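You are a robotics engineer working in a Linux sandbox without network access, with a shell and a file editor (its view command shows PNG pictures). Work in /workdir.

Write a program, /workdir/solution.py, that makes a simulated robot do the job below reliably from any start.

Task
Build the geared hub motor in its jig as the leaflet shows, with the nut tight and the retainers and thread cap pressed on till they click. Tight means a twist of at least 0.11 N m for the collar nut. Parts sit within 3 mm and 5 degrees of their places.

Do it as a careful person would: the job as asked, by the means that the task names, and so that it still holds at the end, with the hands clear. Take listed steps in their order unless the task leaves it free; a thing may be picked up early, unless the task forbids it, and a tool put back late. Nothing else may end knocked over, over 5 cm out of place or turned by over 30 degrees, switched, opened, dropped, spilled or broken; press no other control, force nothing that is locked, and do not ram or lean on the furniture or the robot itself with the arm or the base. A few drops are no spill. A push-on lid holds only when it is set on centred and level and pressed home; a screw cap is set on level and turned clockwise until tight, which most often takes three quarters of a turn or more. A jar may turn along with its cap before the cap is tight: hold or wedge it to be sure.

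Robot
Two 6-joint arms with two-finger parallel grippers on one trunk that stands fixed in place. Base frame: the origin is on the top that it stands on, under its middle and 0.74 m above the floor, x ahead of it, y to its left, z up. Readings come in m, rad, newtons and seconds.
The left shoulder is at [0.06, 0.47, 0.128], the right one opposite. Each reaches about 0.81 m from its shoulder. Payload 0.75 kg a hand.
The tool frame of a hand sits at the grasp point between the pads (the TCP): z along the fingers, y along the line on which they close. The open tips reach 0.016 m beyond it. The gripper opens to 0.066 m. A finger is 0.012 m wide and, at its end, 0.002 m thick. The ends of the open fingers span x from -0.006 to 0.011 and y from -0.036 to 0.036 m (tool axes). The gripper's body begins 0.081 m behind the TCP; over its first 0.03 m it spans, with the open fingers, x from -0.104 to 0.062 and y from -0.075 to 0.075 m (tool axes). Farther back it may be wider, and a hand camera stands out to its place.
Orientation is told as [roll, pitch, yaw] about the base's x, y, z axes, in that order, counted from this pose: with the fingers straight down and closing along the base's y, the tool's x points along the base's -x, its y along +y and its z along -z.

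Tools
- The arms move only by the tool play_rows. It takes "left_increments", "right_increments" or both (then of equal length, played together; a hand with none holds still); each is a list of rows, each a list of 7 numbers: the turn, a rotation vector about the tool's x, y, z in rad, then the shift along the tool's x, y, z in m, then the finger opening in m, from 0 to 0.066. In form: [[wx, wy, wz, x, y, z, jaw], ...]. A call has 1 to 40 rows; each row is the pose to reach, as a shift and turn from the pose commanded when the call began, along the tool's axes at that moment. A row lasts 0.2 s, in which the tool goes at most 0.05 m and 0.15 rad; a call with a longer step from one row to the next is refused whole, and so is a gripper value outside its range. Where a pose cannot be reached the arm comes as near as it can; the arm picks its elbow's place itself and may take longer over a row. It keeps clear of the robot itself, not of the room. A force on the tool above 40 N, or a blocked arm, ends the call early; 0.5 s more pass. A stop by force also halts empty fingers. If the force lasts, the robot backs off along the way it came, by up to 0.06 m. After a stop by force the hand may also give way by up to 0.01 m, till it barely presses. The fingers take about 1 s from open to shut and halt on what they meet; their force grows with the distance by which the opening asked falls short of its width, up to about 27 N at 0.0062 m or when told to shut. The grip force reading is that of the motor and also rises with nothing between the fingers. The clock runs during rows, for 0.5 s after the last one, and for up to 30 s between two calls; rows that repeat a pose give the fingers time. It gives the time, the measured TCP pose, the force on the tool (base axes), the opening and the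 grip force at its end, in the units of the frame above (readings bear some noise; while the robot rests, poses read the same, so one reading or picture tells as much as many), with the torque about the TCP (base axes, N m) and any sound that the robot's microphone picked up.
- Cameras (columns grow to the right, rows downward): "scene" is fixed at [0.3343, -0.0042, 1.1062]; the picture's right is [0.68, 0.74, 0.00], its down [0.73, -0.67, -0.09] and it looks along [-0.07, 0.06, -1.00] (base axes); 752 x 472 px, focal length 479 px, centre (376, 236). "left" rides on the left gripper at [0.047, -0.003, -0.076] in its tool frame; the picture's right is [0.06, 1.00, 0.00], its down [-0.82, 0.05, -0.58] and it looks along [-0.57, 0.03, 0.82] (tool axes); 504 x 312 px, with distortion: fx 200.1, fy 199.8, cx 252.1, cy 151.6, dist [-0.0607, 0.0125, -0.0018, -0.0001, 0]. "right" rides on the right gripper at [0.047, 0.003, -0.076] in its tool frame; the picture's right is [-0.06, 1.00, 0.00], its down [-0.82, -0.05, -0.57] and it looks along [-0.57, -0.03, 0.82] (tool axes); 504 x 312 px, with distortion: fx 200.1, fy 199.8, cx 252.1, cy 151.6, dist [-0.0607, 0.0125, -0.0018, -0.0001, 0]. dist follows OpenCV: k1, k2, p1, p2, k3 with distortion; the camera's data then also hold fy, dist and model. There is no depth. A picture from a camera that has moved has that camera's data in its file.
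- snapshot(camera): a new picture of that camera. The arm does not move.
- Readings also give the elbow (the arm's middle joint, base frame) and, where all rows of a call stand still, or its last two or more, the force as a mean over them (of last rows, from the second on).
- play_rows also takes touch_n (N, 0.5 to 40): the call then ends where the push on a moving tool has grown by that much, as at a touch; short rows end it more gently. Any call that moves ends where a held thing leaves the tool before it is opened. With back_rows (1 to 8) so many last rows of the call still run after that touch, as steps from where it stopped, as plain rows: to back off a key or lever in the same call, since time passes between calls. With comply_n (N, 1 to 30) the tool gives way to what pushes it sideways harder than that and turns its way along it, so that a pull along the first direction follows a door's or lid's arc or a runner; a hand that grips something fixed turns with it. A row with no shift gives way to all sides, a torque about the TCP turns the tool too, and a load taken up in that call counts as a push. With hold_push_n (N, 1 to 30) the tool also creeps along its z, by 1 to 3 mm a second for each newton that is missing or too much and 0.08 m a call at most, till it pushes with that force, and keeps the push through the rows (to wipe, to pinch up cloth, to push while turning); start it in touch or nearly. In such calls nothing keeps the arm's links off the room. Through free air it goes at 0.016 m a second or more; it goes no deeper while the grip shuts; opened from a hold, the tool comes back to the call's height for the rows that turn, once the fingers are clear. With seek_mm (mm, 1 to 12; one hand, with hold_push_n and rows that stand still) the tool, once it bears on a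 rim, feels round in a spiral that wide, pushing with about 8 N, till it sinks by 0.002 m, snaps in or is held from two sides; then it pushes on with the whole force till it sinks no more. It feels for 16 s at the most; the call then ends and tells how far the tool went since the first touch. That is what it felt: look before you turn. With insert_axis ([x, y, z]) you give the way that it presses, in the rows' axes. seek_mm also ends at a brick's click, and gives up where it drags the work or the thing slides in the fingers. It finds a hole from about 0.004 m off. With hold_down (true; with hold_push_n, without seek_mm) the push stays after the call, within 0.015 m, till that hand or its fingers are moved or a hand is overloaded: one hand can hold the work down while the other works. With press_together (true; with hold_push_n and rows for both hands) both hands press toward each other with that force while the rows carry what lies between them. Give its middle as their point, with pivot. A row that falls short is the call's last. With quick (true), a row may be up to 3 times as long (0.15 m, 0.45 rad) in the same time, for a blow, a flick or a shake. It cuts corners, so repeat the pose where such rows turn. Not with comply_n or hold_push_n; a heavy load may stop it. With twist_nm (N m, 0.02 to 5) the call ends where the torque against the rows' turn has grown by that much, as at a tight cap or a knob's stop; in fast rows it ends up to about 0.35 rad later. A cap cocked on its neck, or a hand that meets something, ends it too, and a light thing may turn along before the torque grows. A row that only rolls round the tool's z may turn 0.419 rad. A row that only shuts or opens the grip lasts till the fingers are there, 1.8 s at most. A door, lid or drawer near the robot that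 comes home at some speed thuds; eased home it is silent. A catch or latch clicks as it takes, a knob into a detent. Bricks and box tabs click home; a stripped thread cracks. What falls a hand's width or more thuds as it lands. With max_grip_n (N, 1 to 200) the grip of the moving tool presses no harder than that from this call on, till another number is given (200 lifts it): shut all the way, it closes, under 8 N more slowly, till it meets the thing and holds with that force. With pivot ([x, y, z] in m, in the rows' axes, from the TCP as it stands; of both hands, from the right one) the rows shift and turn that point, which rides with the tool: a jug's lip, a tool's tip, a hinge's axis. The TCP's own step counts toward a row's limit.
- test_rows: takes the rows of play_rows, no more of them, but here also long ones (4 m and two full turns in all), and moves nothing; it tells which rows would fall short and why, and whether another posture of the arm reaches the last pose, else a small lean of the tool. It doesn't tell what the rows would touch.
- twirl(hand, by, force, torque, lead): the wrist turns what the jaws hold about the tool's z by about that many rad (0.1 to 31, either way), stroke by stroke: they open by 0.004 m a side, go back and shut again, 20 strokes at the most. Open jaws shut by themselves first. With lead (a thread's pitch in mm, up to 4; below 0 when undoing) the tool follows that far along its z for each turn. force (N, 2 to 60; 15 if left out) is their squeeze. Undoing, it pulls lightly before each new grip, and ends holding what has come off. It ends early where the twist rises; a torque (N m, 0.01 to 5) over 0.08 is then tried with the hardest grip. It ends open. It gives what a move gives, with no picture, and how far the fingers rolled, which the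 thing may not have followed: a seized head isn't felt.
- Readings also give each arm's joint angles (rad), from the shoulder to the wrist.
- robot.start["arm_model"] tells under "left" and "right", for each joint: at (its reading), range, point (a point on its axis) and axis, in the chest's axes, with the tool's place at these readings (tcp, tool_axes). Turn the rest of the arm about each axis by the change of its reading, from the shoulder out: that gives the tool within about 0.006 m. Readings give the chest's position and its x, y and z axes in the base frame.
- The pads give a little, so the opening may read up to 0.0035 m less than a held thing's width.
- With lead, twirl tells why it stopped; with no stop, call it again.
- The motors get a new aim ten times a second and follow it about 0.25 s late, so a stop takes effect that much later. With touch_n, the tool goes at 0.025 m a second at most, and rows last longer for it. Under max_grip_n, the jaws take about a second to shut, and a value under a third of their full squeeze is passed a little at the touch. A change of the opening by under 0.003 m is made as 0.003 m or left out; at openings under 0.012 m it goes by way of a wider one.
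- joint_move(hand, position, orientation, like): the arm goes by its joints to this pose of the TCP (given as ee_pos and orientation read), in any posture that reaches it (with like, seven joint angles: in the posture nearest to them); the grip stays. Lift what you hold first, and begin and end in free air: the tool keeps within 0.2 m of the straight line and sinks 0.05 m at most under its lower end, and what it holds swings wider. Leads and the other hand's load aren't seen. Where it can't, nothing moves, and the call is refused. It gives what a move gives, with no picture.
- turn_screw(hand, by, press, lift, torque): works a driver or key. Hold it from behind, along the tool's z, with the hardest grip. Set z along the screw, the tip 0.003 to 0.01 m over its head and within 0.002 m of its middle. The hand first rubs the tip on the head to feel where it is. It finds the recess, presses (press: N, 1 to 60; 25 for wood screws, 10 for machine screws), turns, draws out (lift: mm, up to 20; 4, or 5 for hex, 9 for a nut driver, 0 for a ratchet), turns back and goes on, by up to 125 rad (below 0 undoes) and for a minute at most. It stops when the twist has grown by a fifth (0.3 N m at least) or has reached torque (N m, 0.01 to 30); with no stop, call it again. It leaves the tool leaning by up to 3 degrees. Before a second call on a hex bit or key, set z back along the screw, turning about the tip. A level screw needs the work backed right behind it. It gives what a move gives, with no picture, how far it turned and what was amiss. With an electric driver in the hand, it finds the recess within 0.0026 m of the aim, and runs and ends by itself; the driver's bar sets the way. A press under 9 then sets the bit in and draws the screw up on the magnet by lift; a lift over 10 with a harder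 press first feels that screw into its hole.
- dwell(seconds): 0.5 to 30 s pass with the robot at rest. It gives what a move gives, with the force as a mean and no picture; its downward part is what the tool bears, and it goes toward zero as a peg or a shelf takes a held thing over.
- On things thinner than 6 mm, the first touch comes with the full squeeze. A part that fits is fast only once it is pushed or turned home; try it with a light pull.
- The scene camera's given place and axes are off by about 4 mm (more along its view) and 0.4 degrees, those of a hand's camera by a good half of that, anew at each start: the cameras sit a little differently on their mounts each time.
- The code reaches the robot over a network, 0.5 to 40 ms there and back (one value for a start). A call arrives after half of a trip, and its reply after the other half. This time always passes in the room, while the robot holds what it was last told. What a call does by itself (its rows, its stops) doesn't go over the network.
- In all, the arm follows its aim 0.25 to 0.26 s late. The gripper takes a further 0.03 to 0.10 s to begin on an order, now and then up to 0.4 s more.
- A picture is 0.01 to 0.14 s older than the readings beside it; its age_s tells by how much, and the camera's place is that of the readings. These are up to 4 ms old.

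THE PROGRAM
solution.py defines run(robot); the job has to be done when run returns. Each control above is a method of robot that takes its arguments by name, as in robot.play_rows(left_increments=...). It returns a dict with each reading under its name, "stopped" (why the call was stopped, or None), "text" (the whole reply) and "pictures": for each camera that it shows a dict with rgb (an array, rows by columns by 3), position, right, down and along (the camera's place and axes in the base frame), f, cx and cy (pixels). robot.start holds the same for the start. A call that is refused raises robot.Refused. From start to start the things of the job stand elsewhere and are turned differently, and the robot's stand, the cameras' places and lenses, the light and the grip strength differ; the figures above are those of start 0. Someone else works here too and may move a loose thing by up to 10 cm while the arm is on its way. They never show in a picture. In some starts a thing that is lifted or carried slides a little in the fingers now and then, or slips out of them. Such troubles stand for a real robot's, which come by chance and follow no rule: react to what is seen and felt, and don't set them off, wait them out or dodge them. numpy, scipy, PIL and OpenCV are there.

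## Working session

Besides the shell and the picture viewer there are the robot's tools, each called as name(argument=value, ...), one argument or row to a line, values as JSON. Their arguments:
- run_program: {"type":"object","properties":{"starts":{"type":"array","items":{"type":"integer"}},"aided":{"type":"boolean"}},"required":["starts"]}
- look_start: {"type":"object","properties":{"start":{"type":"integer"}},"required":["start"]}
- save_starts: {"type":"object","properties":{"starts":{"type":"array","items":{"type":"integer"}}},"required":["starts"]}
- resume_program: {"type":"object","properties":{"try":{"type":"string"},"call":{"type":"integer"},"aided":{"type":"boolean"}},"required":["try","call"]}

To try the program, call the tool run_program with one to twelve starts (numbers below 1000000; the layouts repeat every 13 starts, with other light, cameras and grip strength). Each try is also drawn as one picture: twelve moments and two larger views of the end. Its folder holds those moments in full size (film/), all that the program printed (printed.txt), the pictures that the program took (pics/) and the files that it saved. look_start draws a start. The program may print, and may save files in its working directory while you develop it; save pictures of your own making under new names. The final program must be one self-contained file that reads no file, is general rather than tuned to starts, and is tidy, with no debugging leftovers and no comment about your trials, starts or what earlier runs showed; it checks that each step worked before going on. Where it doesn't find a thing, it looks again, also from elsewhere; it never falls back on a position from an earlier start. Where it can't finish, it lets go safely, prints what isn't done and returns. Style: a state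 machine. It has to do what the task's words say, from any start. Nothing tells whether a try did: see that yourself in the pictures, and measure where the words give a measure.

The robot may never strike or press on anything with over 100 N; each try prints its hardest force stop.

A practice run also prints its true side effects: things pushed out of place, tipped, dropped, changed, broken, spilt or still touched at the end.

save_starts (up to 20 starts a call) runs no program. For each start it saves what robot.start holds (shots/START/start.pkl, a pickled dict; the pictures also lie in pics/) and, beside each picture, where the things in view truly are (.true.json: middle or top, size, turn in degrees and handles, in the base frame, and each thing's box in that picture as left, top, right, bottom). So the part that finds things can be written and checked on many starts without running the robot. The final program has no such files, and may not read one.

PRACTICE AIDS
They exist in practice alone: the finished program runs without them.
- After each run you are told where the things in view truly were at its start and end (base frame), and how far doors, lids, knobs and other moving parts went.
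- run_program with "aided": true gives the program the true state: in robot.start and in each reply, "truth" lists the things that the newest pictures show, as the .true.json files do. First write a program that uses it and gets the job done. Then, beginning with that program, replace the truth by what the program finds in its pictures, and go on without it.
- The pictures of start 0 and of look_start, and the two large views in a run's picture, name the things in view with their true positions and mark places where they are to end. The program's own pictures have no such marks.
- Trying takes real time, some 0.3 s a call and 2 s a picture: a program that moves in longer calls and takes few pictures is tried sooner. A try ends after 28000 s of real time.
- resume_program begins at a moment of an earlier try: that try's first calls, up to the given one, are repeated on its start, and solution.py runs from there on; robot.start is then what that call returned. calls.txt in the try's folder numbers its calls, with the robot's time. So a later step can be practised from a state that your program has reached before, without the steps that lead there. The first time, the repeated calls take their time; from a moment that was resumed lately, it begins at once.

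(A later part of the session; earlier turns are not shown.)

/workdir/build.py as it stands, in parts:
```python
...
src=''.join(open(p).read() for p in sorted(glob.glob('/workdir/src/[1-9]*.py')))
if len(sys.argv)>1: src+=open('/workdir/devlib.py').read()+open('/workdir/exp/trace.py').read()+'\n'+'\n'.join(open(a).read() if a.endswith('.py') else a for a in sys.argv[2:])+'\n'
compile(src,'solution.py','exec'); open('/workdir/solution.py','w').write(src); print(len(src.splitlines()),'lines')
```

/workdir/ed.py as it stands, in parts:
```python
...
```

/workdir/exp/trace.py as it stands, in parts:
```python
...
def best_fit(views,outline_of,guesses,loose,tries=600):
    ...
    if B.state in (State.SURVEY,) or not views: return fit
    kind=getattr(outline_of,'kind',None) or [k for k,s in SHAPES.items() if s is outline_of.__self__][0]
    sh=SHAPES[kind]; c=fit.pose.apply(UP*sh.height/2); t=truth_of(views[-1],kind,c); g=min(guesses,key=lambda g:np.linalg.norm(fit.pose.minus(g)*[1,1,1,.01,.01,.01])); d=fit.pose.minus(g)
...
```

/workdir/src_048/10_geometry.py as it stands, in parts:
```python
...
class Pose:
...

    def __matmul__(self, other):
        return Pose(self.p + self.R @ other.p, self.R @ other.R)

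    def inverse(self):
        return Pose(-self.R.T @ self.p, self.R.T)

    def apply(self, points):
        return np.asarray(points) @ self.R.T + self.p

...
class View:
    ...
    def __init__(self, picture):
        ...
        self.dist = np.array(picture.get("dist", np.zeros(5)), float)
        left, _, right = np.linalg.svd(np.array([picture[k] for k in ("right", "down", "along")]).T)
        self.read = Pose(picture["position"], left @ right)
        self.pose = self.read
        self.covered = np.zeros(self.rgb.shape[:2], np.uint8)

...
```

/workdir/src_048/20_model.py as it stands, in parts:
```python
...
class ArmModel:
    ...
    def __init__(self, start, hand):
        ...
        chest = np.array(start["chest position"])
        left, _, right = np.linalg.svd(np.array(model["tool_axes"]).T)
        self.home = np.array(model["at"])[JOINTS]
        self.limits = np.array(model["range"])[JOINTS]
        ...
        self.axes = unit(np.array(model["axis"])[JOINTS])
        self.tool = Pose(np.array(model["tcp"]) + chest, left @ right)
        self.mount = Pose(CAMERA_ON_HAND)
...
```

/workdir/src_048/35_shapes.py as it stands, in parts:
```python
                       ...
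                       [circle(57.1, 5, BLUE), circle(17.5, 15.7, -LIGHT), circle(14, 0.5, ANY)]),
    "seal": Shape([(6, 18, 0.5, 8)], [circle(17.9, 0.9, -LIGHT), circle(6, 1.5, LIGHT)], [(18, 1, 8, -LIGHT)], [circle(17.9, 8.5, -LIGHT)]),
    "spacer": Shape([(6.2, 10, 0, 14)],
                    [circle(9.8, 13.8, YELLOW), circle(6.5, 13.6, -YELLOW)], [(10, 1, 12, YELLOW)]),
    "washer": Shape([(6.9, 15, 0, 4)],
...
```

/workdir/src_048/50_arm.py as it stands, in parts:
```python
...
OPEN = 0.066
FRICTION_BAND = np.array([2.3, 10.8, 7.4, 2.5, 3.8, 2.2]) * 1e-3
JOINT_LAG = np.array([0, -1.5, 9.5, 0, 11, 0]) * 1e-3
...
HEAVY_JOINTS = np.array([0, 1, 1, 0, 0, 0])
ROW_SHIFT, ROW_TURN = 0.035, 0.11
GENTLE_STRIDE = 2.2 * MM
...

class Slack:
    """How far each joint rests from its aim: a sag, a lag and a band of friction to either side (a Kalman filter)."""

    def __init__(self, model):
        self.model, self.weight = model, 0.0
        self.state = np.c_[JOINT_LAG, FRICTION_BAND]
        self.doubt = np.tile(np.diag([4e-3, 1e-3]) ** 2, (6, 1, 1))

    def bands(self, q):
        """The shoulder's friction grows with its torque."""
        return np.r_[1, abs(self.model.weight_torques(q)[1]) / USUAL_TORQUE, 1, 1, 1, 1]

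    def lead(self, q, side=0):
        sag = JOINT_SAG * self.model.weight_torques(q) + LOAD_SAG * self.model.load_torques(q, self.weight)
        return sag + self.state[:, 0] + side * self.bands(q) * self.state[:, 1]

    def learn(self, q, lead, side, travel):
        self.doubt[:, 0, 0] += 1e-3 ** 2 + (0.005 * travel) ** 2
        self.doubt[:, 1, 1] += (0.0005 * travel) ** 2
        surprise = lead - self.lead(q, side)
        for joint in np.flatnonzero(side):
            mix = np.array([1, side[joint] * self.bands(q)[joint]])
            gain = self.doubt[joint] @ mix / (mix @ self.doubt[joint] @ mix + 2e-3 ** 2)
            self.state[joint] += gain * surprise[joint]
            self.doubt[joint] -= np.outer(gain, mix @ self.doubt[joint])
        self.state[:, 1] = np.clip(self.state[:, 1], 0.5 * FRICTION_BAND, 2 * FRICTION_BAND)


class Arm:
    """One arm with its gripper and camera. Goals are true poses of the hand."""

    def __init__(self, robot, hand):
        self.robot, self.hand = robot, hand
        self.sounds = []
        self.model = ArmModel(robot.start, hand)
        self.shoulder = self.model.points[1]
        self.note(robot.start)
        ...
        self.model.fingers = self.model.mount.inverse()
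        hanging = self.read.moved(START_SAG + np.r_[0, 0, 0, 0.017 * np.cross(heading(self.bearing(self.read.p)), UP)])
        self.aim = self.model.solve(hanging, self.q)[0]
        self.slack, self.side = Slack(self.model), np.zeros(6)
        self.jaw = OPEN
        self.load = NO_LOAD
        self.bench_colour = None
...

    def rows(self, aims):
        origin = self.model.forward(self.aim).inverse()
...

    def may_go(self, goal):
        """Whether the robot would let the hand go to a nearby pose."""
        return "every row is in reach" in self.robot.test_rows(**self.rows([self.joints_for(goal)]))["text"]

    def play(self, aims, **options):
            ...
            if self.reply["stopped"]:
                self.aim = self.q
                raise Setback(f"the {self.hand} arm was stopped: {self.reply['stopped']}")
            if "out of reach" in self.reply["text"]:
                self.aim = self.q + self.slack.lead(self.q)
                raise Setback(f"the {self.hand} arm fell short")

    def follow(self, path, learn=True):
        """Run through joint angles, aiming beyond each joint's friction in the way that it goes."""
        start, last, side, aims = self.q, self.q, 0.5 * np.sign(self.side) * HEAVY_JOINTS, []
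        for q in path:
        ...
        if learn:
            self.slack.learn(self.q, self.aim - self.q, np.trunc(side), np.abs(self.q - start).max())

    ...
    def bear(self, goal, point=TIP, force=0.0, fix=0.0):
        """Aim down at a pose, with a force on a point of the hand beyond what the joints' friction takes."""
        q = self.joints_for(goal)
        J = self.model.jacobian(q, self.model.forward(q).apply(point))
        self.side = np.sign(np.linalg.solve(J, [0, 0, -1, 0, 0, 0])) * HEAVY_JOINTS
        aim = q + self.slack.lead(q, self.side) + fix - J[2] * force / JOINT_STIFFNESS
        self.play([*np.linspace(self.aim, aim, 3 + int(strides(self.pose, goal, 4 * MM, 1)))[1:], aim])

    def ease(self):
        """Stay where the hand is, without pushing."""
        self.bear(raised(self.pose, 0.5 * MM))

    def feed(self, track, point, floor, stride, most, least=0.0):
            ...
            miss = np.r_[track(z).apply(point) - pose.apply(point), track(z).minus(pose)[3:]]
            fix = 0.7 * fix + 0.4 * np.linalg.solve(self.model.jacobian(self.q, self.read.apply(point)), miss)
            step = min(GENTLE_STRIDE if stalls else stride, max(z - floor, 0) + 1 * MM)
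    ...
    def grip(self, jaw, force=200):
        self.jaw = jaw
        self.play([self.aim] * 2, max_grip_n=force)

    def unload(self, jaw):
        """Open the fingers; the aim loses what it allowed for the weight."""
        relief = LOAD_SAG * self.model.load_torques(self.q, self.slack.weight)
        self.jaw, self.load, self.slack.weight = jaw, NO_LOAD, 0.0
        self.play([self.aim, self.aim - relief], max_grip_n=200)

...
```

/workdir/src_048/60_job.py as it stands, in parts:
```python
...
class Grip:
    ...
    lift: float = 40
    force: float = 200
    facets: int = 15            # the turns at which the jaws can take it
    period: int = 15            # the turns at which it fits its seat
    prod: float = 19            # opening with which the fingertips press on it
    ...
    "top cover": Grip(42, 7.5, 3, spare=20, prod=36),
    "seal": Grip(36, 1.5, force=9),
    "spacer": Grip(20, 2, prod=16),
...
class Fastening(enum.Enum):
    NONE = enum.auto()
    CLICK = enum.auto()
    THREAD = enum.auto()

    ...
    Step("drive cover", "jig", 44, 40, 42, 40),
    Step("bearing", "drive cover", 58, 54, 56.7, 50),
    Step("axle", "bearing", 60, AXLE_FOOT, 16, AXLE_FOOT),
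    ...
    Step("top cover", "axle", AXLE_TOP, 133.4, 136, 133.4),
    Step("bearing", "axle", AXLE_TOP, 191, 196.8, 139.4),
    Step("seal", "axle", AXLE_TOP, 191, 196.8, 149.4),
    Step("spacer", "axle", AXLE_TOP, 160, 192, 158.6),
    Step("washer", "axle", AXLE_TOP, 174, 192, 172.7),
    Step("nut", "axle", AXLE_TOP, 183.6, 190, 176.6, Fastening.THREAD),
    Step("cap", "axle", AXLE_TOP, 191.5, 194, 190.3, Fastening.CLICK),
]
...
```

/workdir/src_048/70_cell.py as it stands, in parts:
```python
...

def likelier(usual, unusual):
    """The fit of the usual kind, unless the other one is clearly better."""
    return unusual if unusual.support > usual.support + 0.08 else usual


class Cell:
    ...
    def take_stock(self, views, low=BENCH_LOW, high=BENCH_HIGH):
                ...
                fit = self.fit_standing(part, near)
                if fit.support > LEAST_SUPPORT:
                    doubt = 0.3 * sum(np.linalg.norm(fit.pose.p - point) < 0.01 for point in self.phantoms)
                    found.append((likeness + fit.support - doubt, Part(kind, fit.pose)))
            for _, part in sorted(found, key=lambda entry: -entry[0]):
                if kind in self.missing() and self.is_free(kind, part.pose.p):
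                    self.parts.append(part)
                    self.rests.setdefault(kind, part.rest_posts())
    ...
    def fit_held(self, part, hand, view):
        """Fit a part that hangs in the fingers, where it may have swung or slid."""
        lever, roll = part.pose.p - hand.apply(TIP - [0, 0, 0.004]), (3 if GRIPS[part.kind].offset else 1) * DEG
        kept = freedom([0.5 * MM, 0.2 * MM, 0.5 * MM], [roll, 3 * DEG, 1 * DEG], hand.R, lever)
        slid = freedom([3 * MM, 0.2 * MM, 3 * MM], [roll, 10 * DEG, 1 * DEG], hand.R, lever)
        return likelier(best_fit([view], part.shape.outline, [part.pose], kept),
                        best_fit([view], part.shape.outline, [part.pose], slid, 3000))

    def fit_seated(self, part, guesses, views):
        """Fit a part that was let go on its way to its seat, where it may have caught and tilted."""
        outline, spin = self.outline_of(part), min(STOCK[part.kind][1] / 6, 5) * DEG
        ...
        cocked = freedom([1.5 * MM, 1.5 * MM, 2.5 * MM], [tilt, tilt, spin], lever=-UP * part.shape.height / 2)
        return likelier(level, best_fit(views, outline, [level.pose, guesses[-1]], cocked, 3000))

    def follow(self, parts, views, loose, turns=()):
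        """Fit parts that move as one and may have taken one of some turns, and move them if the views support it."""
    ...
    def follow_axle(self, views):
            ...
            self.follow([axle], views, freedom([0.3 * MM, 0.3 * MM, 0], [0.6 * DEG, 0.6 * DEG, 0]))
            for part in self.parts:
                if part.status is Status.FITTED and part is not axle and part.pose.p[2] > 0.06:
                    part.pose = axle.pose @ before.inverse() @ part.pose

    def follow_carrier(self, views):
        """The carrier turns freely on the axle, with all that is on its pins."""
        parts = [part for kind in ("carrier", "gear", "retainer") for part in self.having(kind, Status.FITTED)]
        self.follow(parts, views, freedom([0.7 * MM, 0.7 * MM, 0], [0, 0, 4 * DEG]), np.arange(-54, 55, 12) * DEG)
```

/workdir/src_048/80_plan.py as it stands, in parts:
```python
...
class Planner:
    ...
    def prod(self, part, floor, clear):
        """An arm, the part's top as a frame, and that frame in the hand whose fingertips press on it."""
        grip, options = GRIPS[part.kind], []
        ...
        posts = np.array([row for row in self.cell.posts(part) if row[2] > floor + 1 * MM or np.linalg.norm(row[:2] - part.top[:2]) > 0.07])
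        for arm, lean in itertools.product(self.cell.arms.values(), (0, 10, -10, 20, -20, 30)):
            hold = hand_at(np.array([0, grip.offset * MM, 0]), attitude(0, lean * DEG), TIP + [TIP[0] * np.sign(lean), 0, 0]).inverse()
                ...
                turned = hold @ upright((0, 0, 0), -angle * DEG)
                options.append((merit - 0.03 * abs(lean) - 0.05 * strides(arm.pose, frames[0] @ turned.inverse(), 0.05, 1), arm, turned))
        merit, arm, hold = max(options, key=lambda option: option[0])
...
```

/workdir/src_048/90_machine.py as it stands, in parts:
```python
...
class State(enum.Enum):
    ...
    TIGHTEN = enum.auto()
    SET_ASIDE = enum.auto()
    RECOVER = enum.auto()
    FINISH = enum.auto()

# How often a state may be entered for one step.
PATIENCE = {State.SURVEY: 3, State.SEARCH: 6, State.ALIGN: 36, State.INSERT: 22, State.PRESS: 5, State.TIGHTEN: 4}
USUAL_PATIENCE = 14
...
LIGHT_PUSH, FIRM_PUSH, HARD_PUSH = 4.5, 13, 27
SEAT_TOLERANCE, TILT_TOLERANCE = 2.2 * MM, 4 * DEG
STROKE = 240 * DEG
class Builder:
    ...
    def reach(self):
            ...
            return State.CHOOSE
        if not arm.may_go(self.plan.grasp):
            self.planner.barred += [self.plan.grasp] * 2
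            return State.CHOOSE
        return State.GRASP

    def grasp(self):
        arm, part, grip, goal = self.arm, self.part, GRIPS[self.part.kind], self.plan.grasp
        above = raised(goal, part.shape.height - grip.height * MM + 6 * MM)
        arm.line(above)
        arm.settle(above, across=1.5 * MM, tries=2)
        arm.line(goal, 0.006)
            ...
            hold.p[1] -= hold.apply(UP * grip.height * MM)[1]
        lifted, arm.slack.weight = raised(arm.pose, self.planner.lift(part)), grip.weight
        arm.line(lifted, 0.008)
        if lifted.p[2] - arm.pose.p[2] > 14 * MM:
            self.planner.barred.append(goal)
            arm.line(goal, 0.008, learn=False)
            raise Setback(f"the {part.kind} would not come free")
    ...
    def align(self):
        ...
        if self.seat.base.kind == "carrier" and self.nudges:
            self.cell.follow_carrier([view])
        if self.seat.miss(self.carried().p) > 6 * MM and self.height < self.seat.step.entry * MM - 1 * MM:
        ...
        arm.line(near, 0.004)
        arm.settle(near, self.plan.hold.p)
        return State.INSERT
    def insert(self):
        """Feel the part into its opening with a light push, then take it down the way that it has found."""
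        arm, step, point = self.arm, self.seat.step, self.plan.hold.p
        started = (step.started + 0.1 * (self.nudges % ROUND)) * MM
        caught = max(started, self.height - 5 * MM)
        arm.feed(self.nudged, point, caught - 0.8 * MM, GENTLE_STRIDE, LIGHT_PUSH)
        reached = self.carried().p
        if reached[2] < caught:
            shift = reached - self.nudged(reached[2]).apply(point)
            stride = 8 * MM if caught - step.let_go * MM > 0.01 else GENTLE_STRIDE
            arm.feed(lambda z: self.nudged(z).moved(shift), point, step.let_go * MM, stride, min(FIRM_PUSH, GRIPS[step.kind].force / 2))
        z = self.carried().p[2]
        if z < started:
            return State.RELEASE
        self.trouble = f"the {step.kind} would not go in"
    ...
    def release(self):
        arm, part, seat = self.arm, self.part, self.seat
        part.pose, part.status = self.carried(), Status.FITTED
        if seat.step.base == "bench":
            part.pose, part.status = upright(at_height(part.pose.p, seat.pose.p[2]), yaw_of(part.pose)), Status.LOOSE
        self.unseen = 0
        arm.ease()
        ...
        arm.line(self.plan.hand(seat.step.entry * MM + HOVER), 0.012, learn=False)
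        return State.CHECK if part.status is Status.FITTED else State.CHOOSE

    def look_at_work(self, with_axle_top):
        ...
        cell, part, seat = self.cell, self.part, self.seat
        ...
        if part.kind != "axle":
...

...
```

```bash
cd /workdir && python - <<'E'
from ed import ed
s=open('src/50_arm.py').read()
a=s.index('FRICTION_BAND ='); b=s.index('ROW_SHIFT, ROW_TURN')
s=s[:a]+'''FRICTION_BAND = np.array([2.4, 3.4, 7.3, 2.4, 3.3, 3.0]) * 1e-3     # rad
BAND_GROWTH = np.array([0, 1.6, 0, 0, 0, 0]) * 1e-3                 # rad per N m
OWN_SAG = np.array([0, 2.5, 2.4, 6.9, 4.7, 0]) * 1e-3               # rad per N m of the arm's own weight
JOINT_GIVE = np.array([0, 3.7, 3.4, 17.5, 6.0, 30]) * 1e-3          # rad per N m of a load
REST_NOISE = np.r_[[0.5 * MM] * 3, [3e-3] * 3]
WORK_MIDDLE = np.array([0.3, 0, 0.2])
MOST_TORQUE = 10.2
HEAVY_JOINTS = np.array([0, 1, 1, 0, 0, 0])
'''+s[b:]
a=s.index('class Slack:'); b=s.index('class Arm:')
s=s[:a]+'''class Slack:
    """How far the joints rest from their aims. To sag and friction a Kalman filter adds a shift of all aims and each joint's lag."""

    def __init__(self, model):
        self.model, self.weight = model, 0.0
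        self.state, self.doubt = np.zeros(12), np.eye(12) * 1.5e-3 ** 2
        self.restart(3e-3)

    def restart(self, spread):
        """The commanded pose is known anew, to within a spread."""
        self.state[:6] = self.doubt[:6] = self.doubt[:, :6] = 0
        self.doubt[:6, :6] = np.eye(6) * spread ** 2

    def mix(self, q):
        return np.c_[np.linalg.inv(self.model.jacobian(q, WORK_MIDDLE)), np.eye(6)]

    def lead(self, q, side=0, pushes=0):
        """The aim's lead over joints that have moved to some side and bear the torques of a push."""
        own, load = self.model.weight_torques(q), self.model.load_torques(q, self.weight) + pushes
        band = FRICTION_BAND + BAND_GROWTH * np.abs(own + 0.7 * load)
        return self.mix(q) @ self.state - OWN_SAG * own - JOINT_GIVE * load + side * band

    def learn(self, q, lead, side):
        self.doubt += np.diag(np.r_[[0.05e-3] * 6, [0.4e-3] * 6] ** 2)
        moved = np.flatnonzero(side)
        if len(moved):
            mix, surprise = self.mix(q)[moved], (lead - self.lead(q, side))[moved]
            scatter = np.linalg.inv(self.model.jacobian(q))[moved] * REST_NOISE
            spread = mix @ self.doubt @ mix.T + scatter @ scatter.T + np.eye(len(moved)) * 0.6e-3 ** 2
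            oddness = surprise @ np.linalg.solve(spread, surprise) / (6 + 2 * len(moved))
            gain = self.doubt @ mix.T @ np.linalg.inv(spread) / max(oddness, 1)
            self.state += gain @ surprise
            self.doubt -= gain @ mix @ self.doubt


'''+s[b:]
open('src/50_arm.py','w').write(s)
ed('50','''        hanging = self.read.moved(START_SAG + np.r_[0, 0, 0, 0.017 * np.cross(heading(self.bearing(self.read.p)), UP)])
        self.aim = self.model.solve(hanging, self.q)[0]
        self.slack, self.side = Slack(self.model), np.zeros(6)
''','''        self.slack, self.side = Slack(self.model), np.zeros(6)
        self.aim = self.q + self.slack.lead(self.q)
''',
'''    def may_go(self, goal):
        """Whether the robot would let the hand go to a nearby pose."""
        return "every row is in reach" in self.robot.test_rows(**self.rows([self.joints_for(goal)]))["text"]
''','''    def may_go(self, *goals):
        """Whether the robot would let the hand go through some nearby poses."""
        aims = [q + self.slack.lead(q) for q in map(self.joints_for, goals)]
        return "every row is in reach" in self.robot.test_rows(**self.rows(aims))["text"]
''',
'''                self.aim = self.q
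                raise''','''                self.aim = self.q
                self.slack.restart(0.5e-3)
                raise''',
'''                self.aim = self.q + self.slack.lead(self.q)
                raise''','''                self.slack.restart(8e-3)
                self.aim = self.q + self.slack.lead(self.q)
                raise''',
'''        start, last, side, aims = self.q, self.q, 0.5''','''        last, side, aims = self.q, 0.5''',
'''np.trunc(side), np.abs(self.q - start).max())''','''np.trunc(side))''',
'''        J = self.model.jacobian(q, self.model.forward(q).apply(point))
        self.side = np.sign(np.linalg.solve(J, [0, 0, -1, 0, 0, 0])) * HEAVY_JOINTS
        aim = q + self.slack.lead(q, self.side) + fix - J[2] * force / JOINT_STIFFNESS
''','''        pushes = force * self.model.jacobian(q, self.model.forward(q).apply(point))[2]
        self.side = np.clip((q - self.q) / 1e-3, -1, 1)
        aim = q + self.slack.lead(q, self.side, pushes) + fix
''',
'''        """Aim down at a pose, with a force on a point of the hand beyond what the joints' friction takes."""''',
'''        """Aim at a pose, with a downward force on a point of the hand beyond what the joints' friction takes."""''',
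'''        self.bear(raised(self.pose, 0.5 * MM))''','''        self.bear(self.pose)''',
'''fix = 0.7 * fix + 0.4 *''','''fix = 0.7 * fix + 0.3 *''',
'''        self.jaw = jaw
        self.play([self.aim] * 2, max_grip_n=force)
''','''        """Shut the fingers with a force, or bring them to an opening."""
        self.jaw = jaw
        for _ in range(4):
            self.play([self.aim] * 2, max_grip_n=force)
            if jaw == 0 or abs(self.width - jaw) < 2 * MM:
                break
''',
'''relief = LOAD_SAG * self.model.load_torques(self.q, self.slack.weight)''','''relief = JOINT_GIVE * self.model.load_torques(self.q, self.slack.weight)''',
'''self.aim - relief]''','''self.aim + relief]''',
)
E
grep -n "ease" src/*.py; grep -n "PRESS 7" -A14 runs/048_start28/log.txt | cut -c1-150 | head -30
```

```text
src/50_arm.py:259:    def ease(self):
src/90_machine.py:248:    def release(self):
src/90_machine.py:254:        arm.ease()
src/90_machine.py:319:        arm.ease()
src/90_machine.py:417:        arm.ease()
420:PRESS 7 retainer call 360 t 0 real 993
421-      361 tip [-35.8  -5.  133.5] F [0.3 1.7 0. ] T 0.02 w 10.7 
422-      362 tip [-68.2  19.7 133.2] F [-0.2 -2.7  1.2] T 0.03 w 4.2 
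423-  SETBACK the left arm was stopped: stopped in row 4 (left hand): the held thing left the tool; the commanded pose is now the measured one
424-RECOVER 7 retainer call 362 t 671 real 1000
425-      363 tip [-68.6  18.3 174.5] F [-0.4 -1.  -1.8] T -0.05 w 4.2 
426-CHECK 7 retainer call 363 t 672 real 1001
427-    look left #365 n72 jump [ 0.03  0.19 -0.01] left [0.02 0.11 0.01]
428-    look left #367 n69 jump [ 0.14  0.02 -0.04] left [ 0.09  0.   -0.01]
429-    fit axle s0.66 n274 at [171.9 -10.8  12. ] d [0.1 0.  0. ] [-0.1 -0.1  0. ] tilt 0.4 ERR [ 0.1  0.2 -0. ] tilt 0
430-    fit carrier s0.53 n1171 at [172.5  -9.8  63. ] d [-0.2  0.2  0. ] [-0.  -0.   2.9] tilt 0.4 ERR [ 0.9 -0.5  0. ] tilt 0
431-    fit carrier s0.53 n1171 at [172.5  -9.8  63. ] d [-0.2  0.2  0. ] [ 0.   0.  -3.1] tilt 0.4 ERR [ 0.9 -0.5  0. ] tilt 0
432-    fit retainer s0.77 n151 at [199.6   0.4  86.2] d [-1.3  1.1  1.7] [-0.3 -0.3  0. ] tilt 0.4 ERR [ 0.  -0.3 -1.3] tilt 0
433-    fit retainer s0.76 n150 at [199.7   0.3  86.3] d [ 0.1 -0.2  0.1] [-1.8 -0.8  0. ] tilt 2.1 ERR [ 0.  -0.3 -1.2] tilt 0
434:PRESS 7 retainer call 367 t 0 real 1007
435-      368 tip [-24.   -3.7 136.1] F [-1.3  2.6  0. ] T -0.04 w 10.5 
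436-      369 tip [ -5.5  31.9 135.2] F [-0.4 -0.7 -0.3] T -0.04 w 3.4 
437-  SETBACK the left arm was stopped: stopped in row 4 (left hand): the held thing left the tool; the commanded pose is now the measured one
438-RECOVER 7 retainer call 369 t 684 real 1015
439-      370 tip [ -6.   31.8 165.9] F [-0.1 -0.4 -2.1] T 0.04 w 3.4 
440-CHECK 7 retainer call 370 t 685 real 1016
441-    look left #372 n74 jump [ 0.    0.08 -0.03] left [ 0.01  0.06 -0.02]
442-    look left #374 n62 jump [ 0.07 -0.01 -0.16] left [ 0.06 -0.03 -0.09]
443-    fit axle s0.70 n273 at [171.8 -10.7  12. ] d [-0.  0.  0.] [ 0.  0. -0.] tilt 0.4 ERR [ 0.1  0.2 -0. ] tilt 0
444-    fit carrier s0.48 n1166 at [172.4  -9.9  63. ] d [-0.1 -0.1  0. ] [ 0.   0.  -1.1] tilt 0.4 ERR [1.8 0.4 0. ] tilt 0
445-    fit carrier s0.48 n1166 at [172.4  -9.9  63. ] d [-0.1 -0.1  0. ] [ 0.  -0.   4.9] tilt 0.4 ERR [1.8 0.4 0. ] tilt 0
446-    fit retainer s0.72 n152 at [199.5  -0.5  86.1] d [-1.5  0.8 -0. ] [-0.3 -0.1  0. ] tilt 0.2 ERR [-0.  -0.2 -0.4] tilt 0
447-    fit retainer s0.76 n152 at [199.5  -0.7  86.1] d [-0.1 -0.3 -0. ] [-2.5  0.6 -0. ] tilt 2.5 ERR [-0.  -0.2 -0.4] tilt 0
448:PRESS 7 retainer call 374 t 0 real 1022
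449-      376 tip [ 156.7 -398.4  221.2] F [-1.1  0.2 -0.9] T -0.03 w 3.6 
```

```bash
cd /workdir && python - <<'E'
from ed import ed
ed('10','''    def __matmul__(self, other):
        return Pose(self.p + self.R @ other.p, self.R @ other.R)
''','''    def __matmul__(self, other):
        return Pose(self.p + self.R @ other.p, self.R @ other.R)

    def squared(self):
        """The same pose with its axes set at right angles again."""
        left, _, right = np.linalg.svd(self.R)
        return Pose(self.p, left @ right)
''',
'''        left, _, right = np.linalg.svd(np.array([picture[k] for k in ("right", "down", "along")]).T)
        self.read = Pose(picture["position"], left @ right)
''','''        self.read = Pose(picture["position"], np.transpose([picture[k] for k in ("right", "down", "along")])).squared()
''')
ed('20','''        left, _, right = np.linalg.svd(np.array(model["tool_axes"]).T)
''','','''self.tool = Pose(np.array(model["tcp"]) + chest, left @ right)''','''self.tool = Pose(np.array(model["tcp"]) + chest, np.transpose(model["tool_axes"])).squared()''')
ed('60','''    force: float = 200
''','''    force: float = 200
    squash: float = 0           # share of its width by which it gives between the pads
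''','''"seal": Grip(36, 1.5, force=9),''','''"seal": Grip(36, 1.5, force=9, squash=0.025),''',
'''    NONE = enum.auto()
''','''    NONE = enum.auto()
    PUSH = enum.auto()
''',
'''58, 54, 56.7, 50),''','''58, 54, 56.7, 50, Fastening.PUSH),''',
'''196.8, 139.4),''','''196.8, 139.8, Fastening.PUSH),''',
'''196.8, 149.4),''','''196.8, 149.8, Fastening.PUSH),''',
'''192, 158.6),''','''192, 157.9),''','''192, 172.7),''','''192, 172),''','''190, 176.6,''','''190, 176.2,''','''194, 190.3,''','''194, 190.2,''')
ed('35','''    "seal": Shape([(6, 18, 0.5, 8)], [circle(17.9, 0.9, -LIGHT), circle(6, 1.5, LIGHT)], [(18, 1, 8, -LIGHT)], [circle(17.9, 8.5, -LIGHT)]),''',
'''    "seal": Shape([(6, 18, 0.5, 8)],
                  [circle(17.9, 0.5, -LIGHT), circle(6.1, 1, LIGHT)], [(18, 1, 7.5, -LIGHT)], [circle(17.9, 7.8, -LIGHT)]),''',
'''[circle(9.8, 13.8, YELLOW), circle(6.5, 13.6, -YELLOW)]''','''[circle(9.9, 13.6, YELLOW), circle(6.6, 13.6, -YELLOW)]''')
ed('70','''def likelier(usual, unusual):
    """The fit of the usual kind, unless the other one is clearly better."""
    return unusual if unusual.support > usual.support + 0.08 else usual
''','''def likelier(usual, unusual, lead=0.08):
    """The fit of the usual kind, unless the other one is clearly better."""
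    return unusual if unusual.support > usual.support + lead else usual


def carry_along(parts, before, after):
    """Move parts as one with a pose."""
    for part in parts:
        part.pose = (after @ before.inverse() @ part.pose).squared()
''',
'''        lever, roll = part.pose.p - hand.apply(TIP - [0, 0, 0.004]), (3 if GRIPS[part.kind].offset else 1) * DEG
        kept = freedom([0.5 * MM, 0.2 * MM, 0.5 * MM], [roll, 3 * DEG, 1 * DEG], hand.R, lever)
        slid = freedom([3 * MM, 0.2 * MM, 3 * MM], [roll, 10 * DEG, 1 * DEG], hand.R, lever)
        return likelier(best_fit([view], part.shape.outline, [part.pose], kept),
                        best_fit([view], part.shape.outline, [part.pose], slid, 3000))

    def fit_seated(self, part, guesses, views):
''','''        grip, lever = GRIPS[part.kind], part.pose.p - hand.apply(TIP - [0, 0, 0.004])
        aside, roll = (1.5 * MM, 3 * DEG) if grip.offset else (0.2 * MM, 1 * DEG)

        def outline(view, pose):
            own, across = part.shape.outline(view, pose), hand.R[:, 1] @ pose.R
            return Outline(own.points - grip.squash * np.outer(own.points @ across, across), own.tangents, own.contrasts)

        kept = freedom([0.5 * MM, aside, 0.5 * MM], [roll, 3 * DEG, 1 * DEG], hand.R, lever)
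        slid = freedom([3 * MM, aside, 3 * MM], [roll, 10 * DEG, 1 * DEG], hand.R, lever)
        return likelier(best_fit([view], outline, [part.pose], kept), best_fit([view], outline, [part.pose], slid, 3000), 0.12)

    def fit_seated(self, part, guesses, views):
''',
'''        return likelier(level, best_fit(views, outline, [level.pose, guesses[-1]], cocked, 3000))

    def follow(self, parts, views, loose, turns=()):''','''        lead = 0.2 if abs(level.pose.p[2] - guesses[0].p[2]) < 1.5 * MM else 0.08
        return likelier(level, best_fit(views, outline, [level.pose, guesses[-1]], cocked, 3000), lead)

    def follow(self, parts, views, loose, turns=(), least=LEAST_SUPPORT):''',
'''        if fit.support > LEAST_SUPPORT:
            change = fit.pose @ parts[0].pose.inverse()
            for part in parts:
                part.pose = change @ part.pose
        return fit
''','''        if fit.support > least:
            carry_along(parts, parts[0].pose, fit.pose)
''',
'''            for part in self.parts:
                if part.status is Status.FITTED and part is not axle and part.pose.p[2] > 0.06:
                    part.pose = axle.pose @ before.inverse() @ part.pose

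    def follow_carrier(self, views):''','''            carry_along([part for part in self.parts if part.status is Status.FITTED and part.pose.p[2] > 0.06], before, axle.pose)

    def follow_carrier(self, views, least=LEAST_SUPPORT):''',
'''np.arange(-54, 55, 12) * DEG)''','''np.arange(-54, 55, 12) * DEG, least)''')
ed('80','''        for arm, lean in itertools.product(self.cell.arms.values(), (0, 10, -10, 20, -20, 30)):''',
'''        slope = part.pose.R[:, 2] / DEG
        for arm, lean in itertools.product(self.cell.arms.values(), (0, 10, -10, 20, -20, 30)):''',
'''                options.append((merit - 0.03 * abs(lean) - 0.05 * strides(arm.pose, frames[0] @ turned.inverse(), 0.05, 1), arm, turned))''',
'''                cost = 0.12 * abs(lean) + 0.2 * abs(slope @ heading(angle * DEG))
                options.append((merit - cost - 0.05 * strides(arm.pose, frames[0] @ turned.inverse(), 0.05, 1), arm, turned))''',
'''        """An arm, the part's top as a frame, and that frame in the hand whose fingertips press on it."""''',
'''        """An arm, and the part's top in its hand as the fingertips press on it: upright, with one of them on its high side."""''')
ed('50','''    def rows(self, aims):''','''    def over(self, pose, by):
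        """A higher pose: straight up, or back along the fingers where that keeps the hand off its own arm's foot."""
        ways = UP, pose.R[:, 2] / pose.R[2, 2]
        return max((pose.moved(way * by) for way in ways), key=lambda higher: min(self.waist_gap(higher), WAIST_GAP))

    def rows(self, aims):''')
ed('90','''        if not arm.may_go(self.plan.grasp):
            self.planner.barred += [self.plan.grasp] * 2
            return State.CHOOSE
        return State.GRASP

    def grasp(self):
        arm, part, grip, goal = self.arm, self.part, GRIPS[self.part.kind], self.plan.grasp
        above = raised(goal, part.shape.height - grip.height * MM + 6 * MM)
        arm.line(above)
''','''        if not arm.may_go(*(self.over(self.plan.grasp, by) for by in np.linspace(self.planner.lift(part), 0, 5))):
            self.planner.barred += [self.plan.grasp] * 2
            return State.CHOOSE
        return State.GRASP

    def over(self, pose, by):
        """Where the hand goes to from a grip: a part on a peg or in a seat has to rise straight."""
        return self.arm.over(pose, by) if self.part.pose.p[2] < 4 * MM else raised(pose, by)

    def grasp(self):
        arm, part, grip, goal = self.arm, self.part, GRIPS[self.part.kind], self.plan.grasp
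        above = self.over(goal, part.shape.height - grip.height * MM + 6 * MM)
        arm.line(above)
''',
'''raised(arm.pose, self.planner.lift(part)), grip.weight''','''self.over(arm.pose, self.planner.lift(part)), grip.weight''',
'''            self.planner.barred.append(goal)
''','',
'''self.cell.follow_carrier([view])''','''self.cell.follow_carrier([view], 0.5)''',
'''arm.settle(near, self.plan.hold.p)''','''arm.settle(near, self.plan.hold.p, tries=4)''',
'''        """Feel the part into its opening with a light push, then take it down the way that it has found."""''',
'''        """Feel the part into its opening with a light push, then take it down more firmly and in longer steps."""''',
'''        caught = max(started, self.height - 5 * MM)
        arm.feed(self.nudged, point, caught - 0.8 * MM, GENTLE_STRIDE, LIGHT_PUSH)
        reached = self.carried().p
        if reached[2] < caught:
            shift = reached - self.nudged(reached[2]).apply(point)
            stride = 8 * MM if caught - step.let_go * MM > 0.01 else GENTLE_STRIDE
            arm.feed(lambda z: self.nudged(z).moved(shift), point, step.let_go * MM, stride, min(FIRM_PUSH, GRIPS[step.kind].force / 2))
        z = self.carried().p[2]
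        if z < started:
''','''        firm = min(FIRM_PUSH, GRIPS[step.kind].force / 2)
        for floor, stride, most in ((max(started - 0.8 * MM, self.height - 3 * MM), GENTLE_STRIDE, LIGHT_PUSH),
                                    (self.height - 8 * MM, GENTLE_STRIDE, firm), (0, 8 * MM, firm)):
            arm.feed(self.nudged, point, max(floor, step.let_go * MM), stride, most)
            z = self.carried().p[2]
            if z > floor + 0.8 * MM:
                break
        if z < started:
''',
'''        part.pose, part.status = self.carried(), Status.FITTED
        if seat.step.base == "bench":
            part.pose, part.status = upright(at_height(part.pose.p, seat.pose.p[2]), yaw_of(part.pose)), Status.LOOSE
''','''        held = self.carried()
        if seat.step.base == "bench":
            part.pose, part.status = upright(at_height(held.p, seat.pose.p[2]), yaw_of(held)), Status.LOOSE
        else:
            part.pose, part.status = seat.at(held.p[2]) @ upright((0, 0, 0), yaw_of(held) - yaw_of(seat.pose)), Status.FITTED
''',
'''        return State.CHECK if part.status is Status.FITTED else State.CHOOSE

    def look_at_work(self, with_axle_top):
        """Views of the part that was put on last; the axle and the carrier are followed in them."""
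        cell, part, seat = self.cell, self.part, self.seat
        top = seat.pose.p[2] + part.shape.height if part.kind == "shell" else part.top[2]
        highest = max(top, AXLE_TOP * MM * with_axle_top)
        middle = at_height(cell.having("jig")[0].pose.p, (top + highest) / 2)
        views = cell.sight(middle, 0.135 + highest - middle[2], self.arm, 2 + 2 * self.unseen)
        if part.kind != "axle":
            cell.follow_axle(views)
        if seat.base.kind == "carrier":
            cell.follow_carrier(views)
        return views
''','''        return State.CHECK if part.status is Status.FITTED else State.REVIEW

    def look_at_work(self, low, high):
        """Views of the work between two heights; the axle and the carrier are followed in them."""
        cell = self.cell
        middle = at_height(cell.having("jig")[0].pose.p, (low + high) / 2)
        views = cell.sight(middle, 0.135 + high - middle[2], self.arm, 2 + 2 * self.unseen)
        if self.step.kind != "axle":
            cell.follow_axle(views)
        if self.step.base == "carrier":
            cell.follow_carrier(views)
        return views

    def review(self):
        """See anew where the seat is, before a part that was set aside is tried again."""
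        views = self.look_at_work(self.step.entry * MM, self.step.entry * MM)
        if self.step.base not in ("axle", "carrier"):
            self.cell.follow(self.cell.having(self.step.base, Status.FITTED), views, freedom([1 * MM, 1 * MM, 0]))
        return State.CHOOSE
''',
'''    SET_ASIDE = enum.auto()
''','''    SET_ASIDE = enum.auto()
    REVIEW = enum.auto()
''',
'''        secured = self.fastened or step.fastening is Fastening.NONE
        left_at, yaw = max(part.pose.p[2], step.seat * MM), yaw_of(part.pose)
        views = self.look_at_work(secured and any(later.base == "axle" for later in STEPS[self.done + 1:][:1]))
''','''        secured = self.fastened or step.fastening in (Fastening.NONE, Fastening.PUSH)
        left_at, yaw = max(part.pose.p[2], step.seat * MM), yaw_of(part.pose)
        top = (step.seat * MM if part.kind == "shell" else left_at) + part.shape.height
        axle_next = secured and any(later.base == "axle" for later in STEPS[self.done + 1:][:1])
        views = self.look_at_work(top, max(top, AXLE_TOP * MM * axle_next))
''',
'''        if not self.fastened and (seat.miss(fit.pose.p) > 4 * MM or tilt > TILT_TOLERANCE):
''','''        levelled = step.fastening is Fastening.PUSH and self.visits[State.PRESS] < 3
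        if not self.fastened and (seat.miss(fit.pose.p) > 4 * MM or tilt > (PRESSABLE_TILT if levelled else TILT_TOLERANCE)):
''',
'''SEAT_TOLERANCE, TILT_TOLERANCE = 2.2 * MM, 4 * DEG''','''SEAT_TOLERANCE, TILT_TOLERANCE, PRESSABLE_TILT = 2.2 * MM, 4 * DEG, 16 * DEG''',
'''        if not secured or fit.pose.p[2] > step.seat * MM + SEAT_TOLERANCE:''','''        if not secured or fit.pose.p[2] > step.seat * MM + SEAT_TOLERANCE or (levelled and tilt > TILT_TOLERANCE):''',
'''            arm.rise(0.03)
            return State.CHECK if part.status is Status.FITTED else State.CHOOSE
''','''            arm.line(self.over(arm.pose, 0.03), 0.01, learn=False)
            if part.status is Status.FITTED:
                return State.CHECK
            self.planner.barred.append(self.plan.grasp)
            return State.CHOOSE
''')
ed('../exp/trace'[3:] if 0 else '90','State.PRESS: 5,','State.PRESS: 7,')
s=open('exp/trace.py').read()
s=s.replace("or [k for k,s in SHAPES.items() if s is outline_of.__self__][0]","or B.part.kind")
open('exp/trace.py','w').write(s)
E
python build.py dev && grep -n "outline" hf.py t52.py rf.py | head; python rf.py spacer '048_*' | tail -8
```

```text
2460 lines
t52.py:11:        a=best_fit([v],sh.outline,[pose],freedom([.5*MM,yf*MM,.5*MM],[roll*DEG,3*DEG,1*DEG],hand.R,lever))
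t52.py:12:        b=best_fit([v],sh.outline,[pose],freedom([3*MM,yf*MM,3*MM],[roll*DEG,10*DEG,3*DEG],hand.R,lever),3000); fit=likelier(a,b); hold=hand.inverse()@fit.pose
spacer 46 groups; held tilts true/adj [(0, 0), (0, 0), (2, 2), (0, 0), (0, 0), (0, 0), (0, 0), (1, 1), (1, 1), (0, 0), (1, 2), (0, 0), (0, 0), (0, 0)]
   [ 6.6 13.6] -> [ 6.7 13.8]  | far n1683 in 0.58/0.53/0.46 inward [-59 -41 -15] | near n993 in 0.92/0.80/0.96 inward [-59 -40  -8]
   [ 9.9 13.6] -> [10.  13.5]  | far n1439 in 0.93/0.97/0.43 inward [72 36  1] | near n749 in 0.99/0.76/0.93 inward [83 60 30]
```

```bash
cd /workdir && python build.py dev "UNTIL=8"
```

```text
2460 lines
```

run_program(
  starts=[27,24],
  aided=true,
)

```text
start 27: the program ran to its end; ended at 674 s after 357 calls; force stops 0; side effects: none; picture: runs/049_start27/film.png
truly, at the start (base frame, m): drive cover middle [0.277, -0.145, 0.009], turned 92.0 degrees; sealed bearing middle [0.056, -0.065, 0.005], turned 90.0 degrees; long axle middle [0.065, -0.235, 0.101], turned 90.0 degrees; planet carrier middle [0.315, -0.28, 0.019], turned 111.0 degrees; planet gear middle [0.159, -0.161, 0.006], turned 62.0 degrees; planet gear middle [0.172, -0.23, 0.006], turned 60.0 degrees; planet gear middle [0.125, -0.311, 0.006], turned 98.0 degrees; rotor bell middle [0.065, -0.15, 0.034], turned 90.0 degrees; small stator middle [0.32, 0.188, 0.019], turned 105.0 degrees; hub shell middle [0.035, 0.194, 0.046], turned 72.0 degrees; top cover middle [0.303, 0.323, 0.008], turned 88.0 degrees; sealed bearing middle [0.169, 0.23, 0.005], turned 123.0 degrees; dust seal middle [0.168, 0.371, 0.005], turned 100.0 degrees; brass spacer middle [0.108, 0.358, 0.007], turned 97.0 degrees; thick washer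 middle [0.2, 0.425, 0.016], turned 90.0 degrees; gear retainer middle [0.361, 0.022, 0.005], turned 87.0 degrees
truly, at the end (base frame, m): drive cover middle [0.17, 0.04, 0.049], turned 108.0 degrees; long axle middle [0.171, 0.04, 0.105], turned 89.0 degrees; planet carrier middle [0.171, 0.04, 0.082], turned -75.0 degrees; planet gear middle [0.2, 0.048, 0.079], turned -12.0 degrees; planet gear middle [0.149, 0.061, 0.079], turned -164.0 degrees; planet gear middle [0.163, 0.011, 0.079], turned -21.0 degrees; rotor bell middle [0.065, -0.15, 0.034], turned 90.0 degrees; small stator middle [0.32, 0.188, 0.019], turned 105.0 degrees; hub shell middle [0.035, 0.194, 0.046], turned 72.0 degrees; top cover middle [0.303, 0.323, 0.008], turned 88.0 degrees; sealed bearing middle [0.169, 0.23, 0.005], turned 123.0 degrees; dust seal middle [0.168, 0.371, 0.005], turned 100.0 degrees; brass spacer middle [0.108, 0.358, 0.007], turned 97.0 degrees; thick washer middle [0.2, 0.425, 0.016], turned 90.0 degrees; gear retainer middle [0.361, 0.022, 0.005], turned 87.0 degrees; gear retainer middle [0.283, 0.003, 0.005], turned 65.0 degrees
The hub motor is built.
calls 357 real 678 cpu 110 mem 344

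start 24: the program ran to its end; ended at 675 s after 357 calls; force stops 0; side effects: none; picture: runs/049_start24/film.png
truly, at the start (base frame, m): drive cover middle [0.304, -0.229, 0.009], turned 88.0 degrees; sealed bearing middle [0.263, -0.128, 0.005], turned 97.0 degrees; long axle middle [0.065, -0.285, 0.101], turned 90.0 degrees; planet carrier middle [0.324, -0.366, 0.019], turned 93.0 degrees; planet gear middle [0.153, -0.211, 0.006], turned 107.0 degrees; planet gear middle [0.196, -0.306, 0.006], turned 83.0 degrees; planet gear middle [0.208, -0.383, 0.006], turned 99.0 degrees; rotor bell middle [0.065, -0.2, 0.034], turned 90.0 degrees; small stator middle [0.321, 0.133, 0.019], turned 110.0 degrees; hub shell middle [0.017, 0.135, 0.046], turned 83.0 degrees; top cover middle [0.322, 0.29, 0.008], turned 90.0 degrees; sealed bearing middle [0.194, 0.154, 0.005], turned 105.0 degrees; dust seal middle [0.142, 0.325, 0.005], turned 65.0 degrees; brass spacer middle [0.049, 0.315, 0.007], turned 96.0 degrees; thick washer middle [0.2, 0.375, 0.016], turned 90.0 degrees; gear retainer middle [0.181, -0.122, 0.005], turned 86.0 degrees
truly, at the end (base frame, m): drive cover middle [0.17, -0.009, 0.049], turned 119.0 degrees; sealed bearing middle [0.263, -0.128, 0.005], turned 97.0 degrees; long axle middle [0.172, -0.009, 0.105], turned 91.0 degrees; planet carrier middle [0.171, -0.009, 0.082], turned -70.0 degrees; planet gear middle [0.199, 0.001, 0.079], turned 52.0 degrees; planet gear middle [0.148, 0.011, 0.079], turned -168.0 degrees; planet gear middle [0.166, -0.038, 0.08], turned -47.0 degrees; rotor bell middle [0.065, -0.2, 0.034], turned 90.0 degrees; small stator middle [0.321, 0.133, 0.019], turned 110.0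 degrees; hub shell middle [0.017, 0.135, 0.046], turned 83.0 degrees; top cover middle [0.322, 0.29, 0.008], turned 90.0 degrees; sealed bearing middle [0.17, -0.009, 0.055], turned 90.0 degrees; dust seal middle [0.142, 0.325, 0.005], turned 65.0 degrees; brass spacer middle [0.049, 0.315, 0.007], turned 96.0 degrees; thick washer middle [0.2, 0.375, 0.016], turned 90.0 degrees; gear retainer middle [0.199, 0.001, 0.09], turned -166.0 degrees
The hub motor is built.
calls 357 real 678 cpu 107 mem 350
```

```bash
cd /workdir && python t42.py 049 | tail -12 | cut -c1-200; python lg.py 049_start27 1 | cut -c1-130 | head -60
```

```text
0 0.6>0.6/0>1.7 0.5>1.0/1>0.5
1 0.5>0.5/1>0.5 0.3>0.8/1>0.8
2 0.7>0.7/0>0.8 0.4>0.4/2>0.5
3 0.5>0.5/0>0.6 0.0>0.0/0>0.6
4 0.8>0.6/1>0.4 0.9>0.9/0>1.6
5 0.4>1.0/1>0.2 0.3>0.7/2>1.0
6 0.3>0.2/1>0.2 0.3>0.3/0>0.3
7 0.5>0.4/2>0.3 0.4>0.5/1>0.6
53 lines
CHOOSE 1 bearing call 93
plan left to drive cover m2.9 at [57. -64. 0.] lean -10 twist 0 -> 1
REACH 1 bearing call 93
fit bearing s1.00 n144 at [56.5 -63.9 0. ] d [-0.1 -0.2 0. ] [0. 0. 0.] tilt 0.0 ERR [-0.3 -0.1 0. ] tilt 0
GRASP 1 bearing call 97
98 tip [-0.4 -0.1 16.5] F [-0.1 -9.9 -0.8] T 0.00 w 46.0
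99 tip [-0.3 0.1 4.8] F [-1. -1.7 1.6] T -0.01 w 46.0
100 tip [-0.3 0.7 2.9] F [-0.3 1.7 4.4] T 0.03 w 30.7
fit bearing s0.83 n128 at [56.1 -63.8 0. ] d [-0.4 0.1 0. ] [0. 0. 0.] tilt 0.0 ERR [0.3 0.1 0. ] tilt 0
102 tip [0.3 0.9 41. ] F [-0.3 -1.6 -3.5] T 0.01 w 30.7
CARRY 1 bearing call 102
fit bearing s0.79 n128 at [56.3 -63.6 37.7] d [-0. 0.1 -0.1] [0.6 0. 0. ] tilt 0.8 ERR [0.5 0.2 -0.3] tilt 0
fit bearing s0.79 n128 at [56.3 -63.6 37.6] d [-0. 0.1 -0.2] [0.4 0. 0. ] tilt 0.6 ERR [0.5 0.1 -0.4] tilt 0
ALIGN 1 bearing call 105
fit bearing s0.70 n128 at [171.2 42.1 70.5] d [-0. 0. -0.] [0.3 0.2 0. ] tilt 0.1 ERR [0.3 -0. -0.5] tilt 1
fit bearing s0.70 n128 at [171.2 42.2 70.5] d [-0.1 0.1 0.1] [0.4 0.2 0. ] tilt 0.2 ERR [0.3 -0. -0.5] tilt 1
107 part [0.9 0.5 61.8] tilt 0.0 F [0.1 -0.9 1.2] T 0.02 w 30.7
108 part [-0.3 -0.1 61.7] tilt 0.1 F [0.8 0.1 0.3] T 0.00 w 30.7
INSERT 1 bearing call 108
109 part [0.6 0.5 58.6] tilt 0.1 F [0. 0.3 0.4] T 0.01 w 30.7
110 part [0.6 -0.6 55.9] tilt 0.1 F [-2. 6.5 1.3] T 0.00 w 30.7
111 part [0.5 -0.6 55.7] tilt 0.1 F [1.8 -5.3 1.9] T 0.03 w 30.7
112 part [0.5 -0.6 55.5] tilt 0.3 F [1.3 -0.6 11.6] T 0.05 w 30.7
113 part [0.5 -0.6 55.5] tilt 0.3 F [0.9 -0.1 10.2] T 0.02 w 30.7
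114 part [0.5 -0.6 55.5] tilt 0.3 F [0.2 0. 10. ] T -0.01 w 30.7
115 part [0.4 -0.6 55.5] tilt 0.1 F [1. -0.6 12.3] T 0.09 w 30.7
116 part [0.4 -0.6 55.5] tilt 0.1 F [0.4 -2.2 18.6] T 0.04 w 30.7
RELEASE 1 bearing call 116
117 tip [0.4 0.7 59.1] F [0.3 0. -0.8] T -0.01 w 30.7
118 tip [0.5 0.4 59. ] F [-0.3 -1. 0.1] T 0.01 w 45.8
119 tip [0.2 1.2 73.4] F [-0.6 -0.2 -2.6] T 0.03 w 45.8
CHECK 1 bearing call 119
fit bearing s0.91 n288 at [170.3 41.7 55.3] d [0.1 0.1 -0.2] [-0.4 -0.1 0. ] tilt 0.4 ERR [0.4 -0.4 -0.7] tilt 2
fit bearing s0.90 n288 at [170.3 41.6 55.2] d [-0. -0.1 -0.1] [-0.3 0.1 0. ] tilt 0.7 ERR [0.4 -0.4 -0.8] tilt 2
PRESS 1 bearing call 123
124 tip [2.5 8.3 100.5] F [-1.1 3.2 -0.1] T 0.03 w 19.5
125 tip [0.4 -1.1 80.6] F [-1.9 3.8 -0.7] T 0.02 w 19.5
127 tip [0. 0. 69.3] F [0.3 -0.3 1.3] T -0.01 w 19.5
128 tip [-0.4 0.2 65.7] F [0.5 -1.8 2. ] T 0.01 w 19.5
129 tip [-0.1 -0.3 65. ] F [-0.5 1.3 7.5] T 0.01 w 19.2
130 tip [-0.1 -0.3 65. ] F [-0.8 0. 6. ] T -0.04 w 19.2
131 tip [-0.2 -0.3 64.9] F [-0.9 -0.7 7.8] T -0.03 w 19.2
132 tip [-0.2 -0.1 63.5] F [-0.8 -1.3 10.6] T 0.02 w 19.2
133 tip [-0.3 -0.3 62.3] F [-0.8 0.7 13.5] T 0.02 w 19.2
134 tip [-0.3 -0.3 62.3] F [0. -0.4 13. ] T 0.03 w 19.2
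135 tip [-0.3 -0.2 61.9] F [0.1 0.7 12. ] T 0.04 w 19.2
136 tip [-0.3 -0. 60.8] F [0.5 -0.9 13.6] T -0.03 w 19.2
137 tip [-0.4 0. 59.9] F [-1. -1.1 13.9] T -0.01 w 19.2
138 tip [-0.4 0.1 59.9] F [0.9 -1.7 -0.7] T -0.05 w 19.5
139 tip [0.2 -0.4 80.8] F [0.3 1.2 -2.8] T -0.01 w 19.5
CHECK 1 bearing call 139
fit bearing s0.92 n288 at [170.3 41.7 49.8] d [0.1 0.1 -0.2] [0.3 0.2 0. ] tilt 0.4 ERR [0.5 -0.5 -0.2] tilt 0
fit bearing s0.92 n288 at [170.3 41.8 49.8] d [-0. 0.1 0. ] [0.4 0.2 0. ] tilt 0.8 ERR [0.4 -0.4 -0.2] tilt 0
```

```bash
cd /workdir && python build.py dev && rm -rf src_050 && cp -r src src_050 && df -h . | tail -1
```

```text
2460 lines
/dev/vda        252G  6.5G   75G   8% /
```

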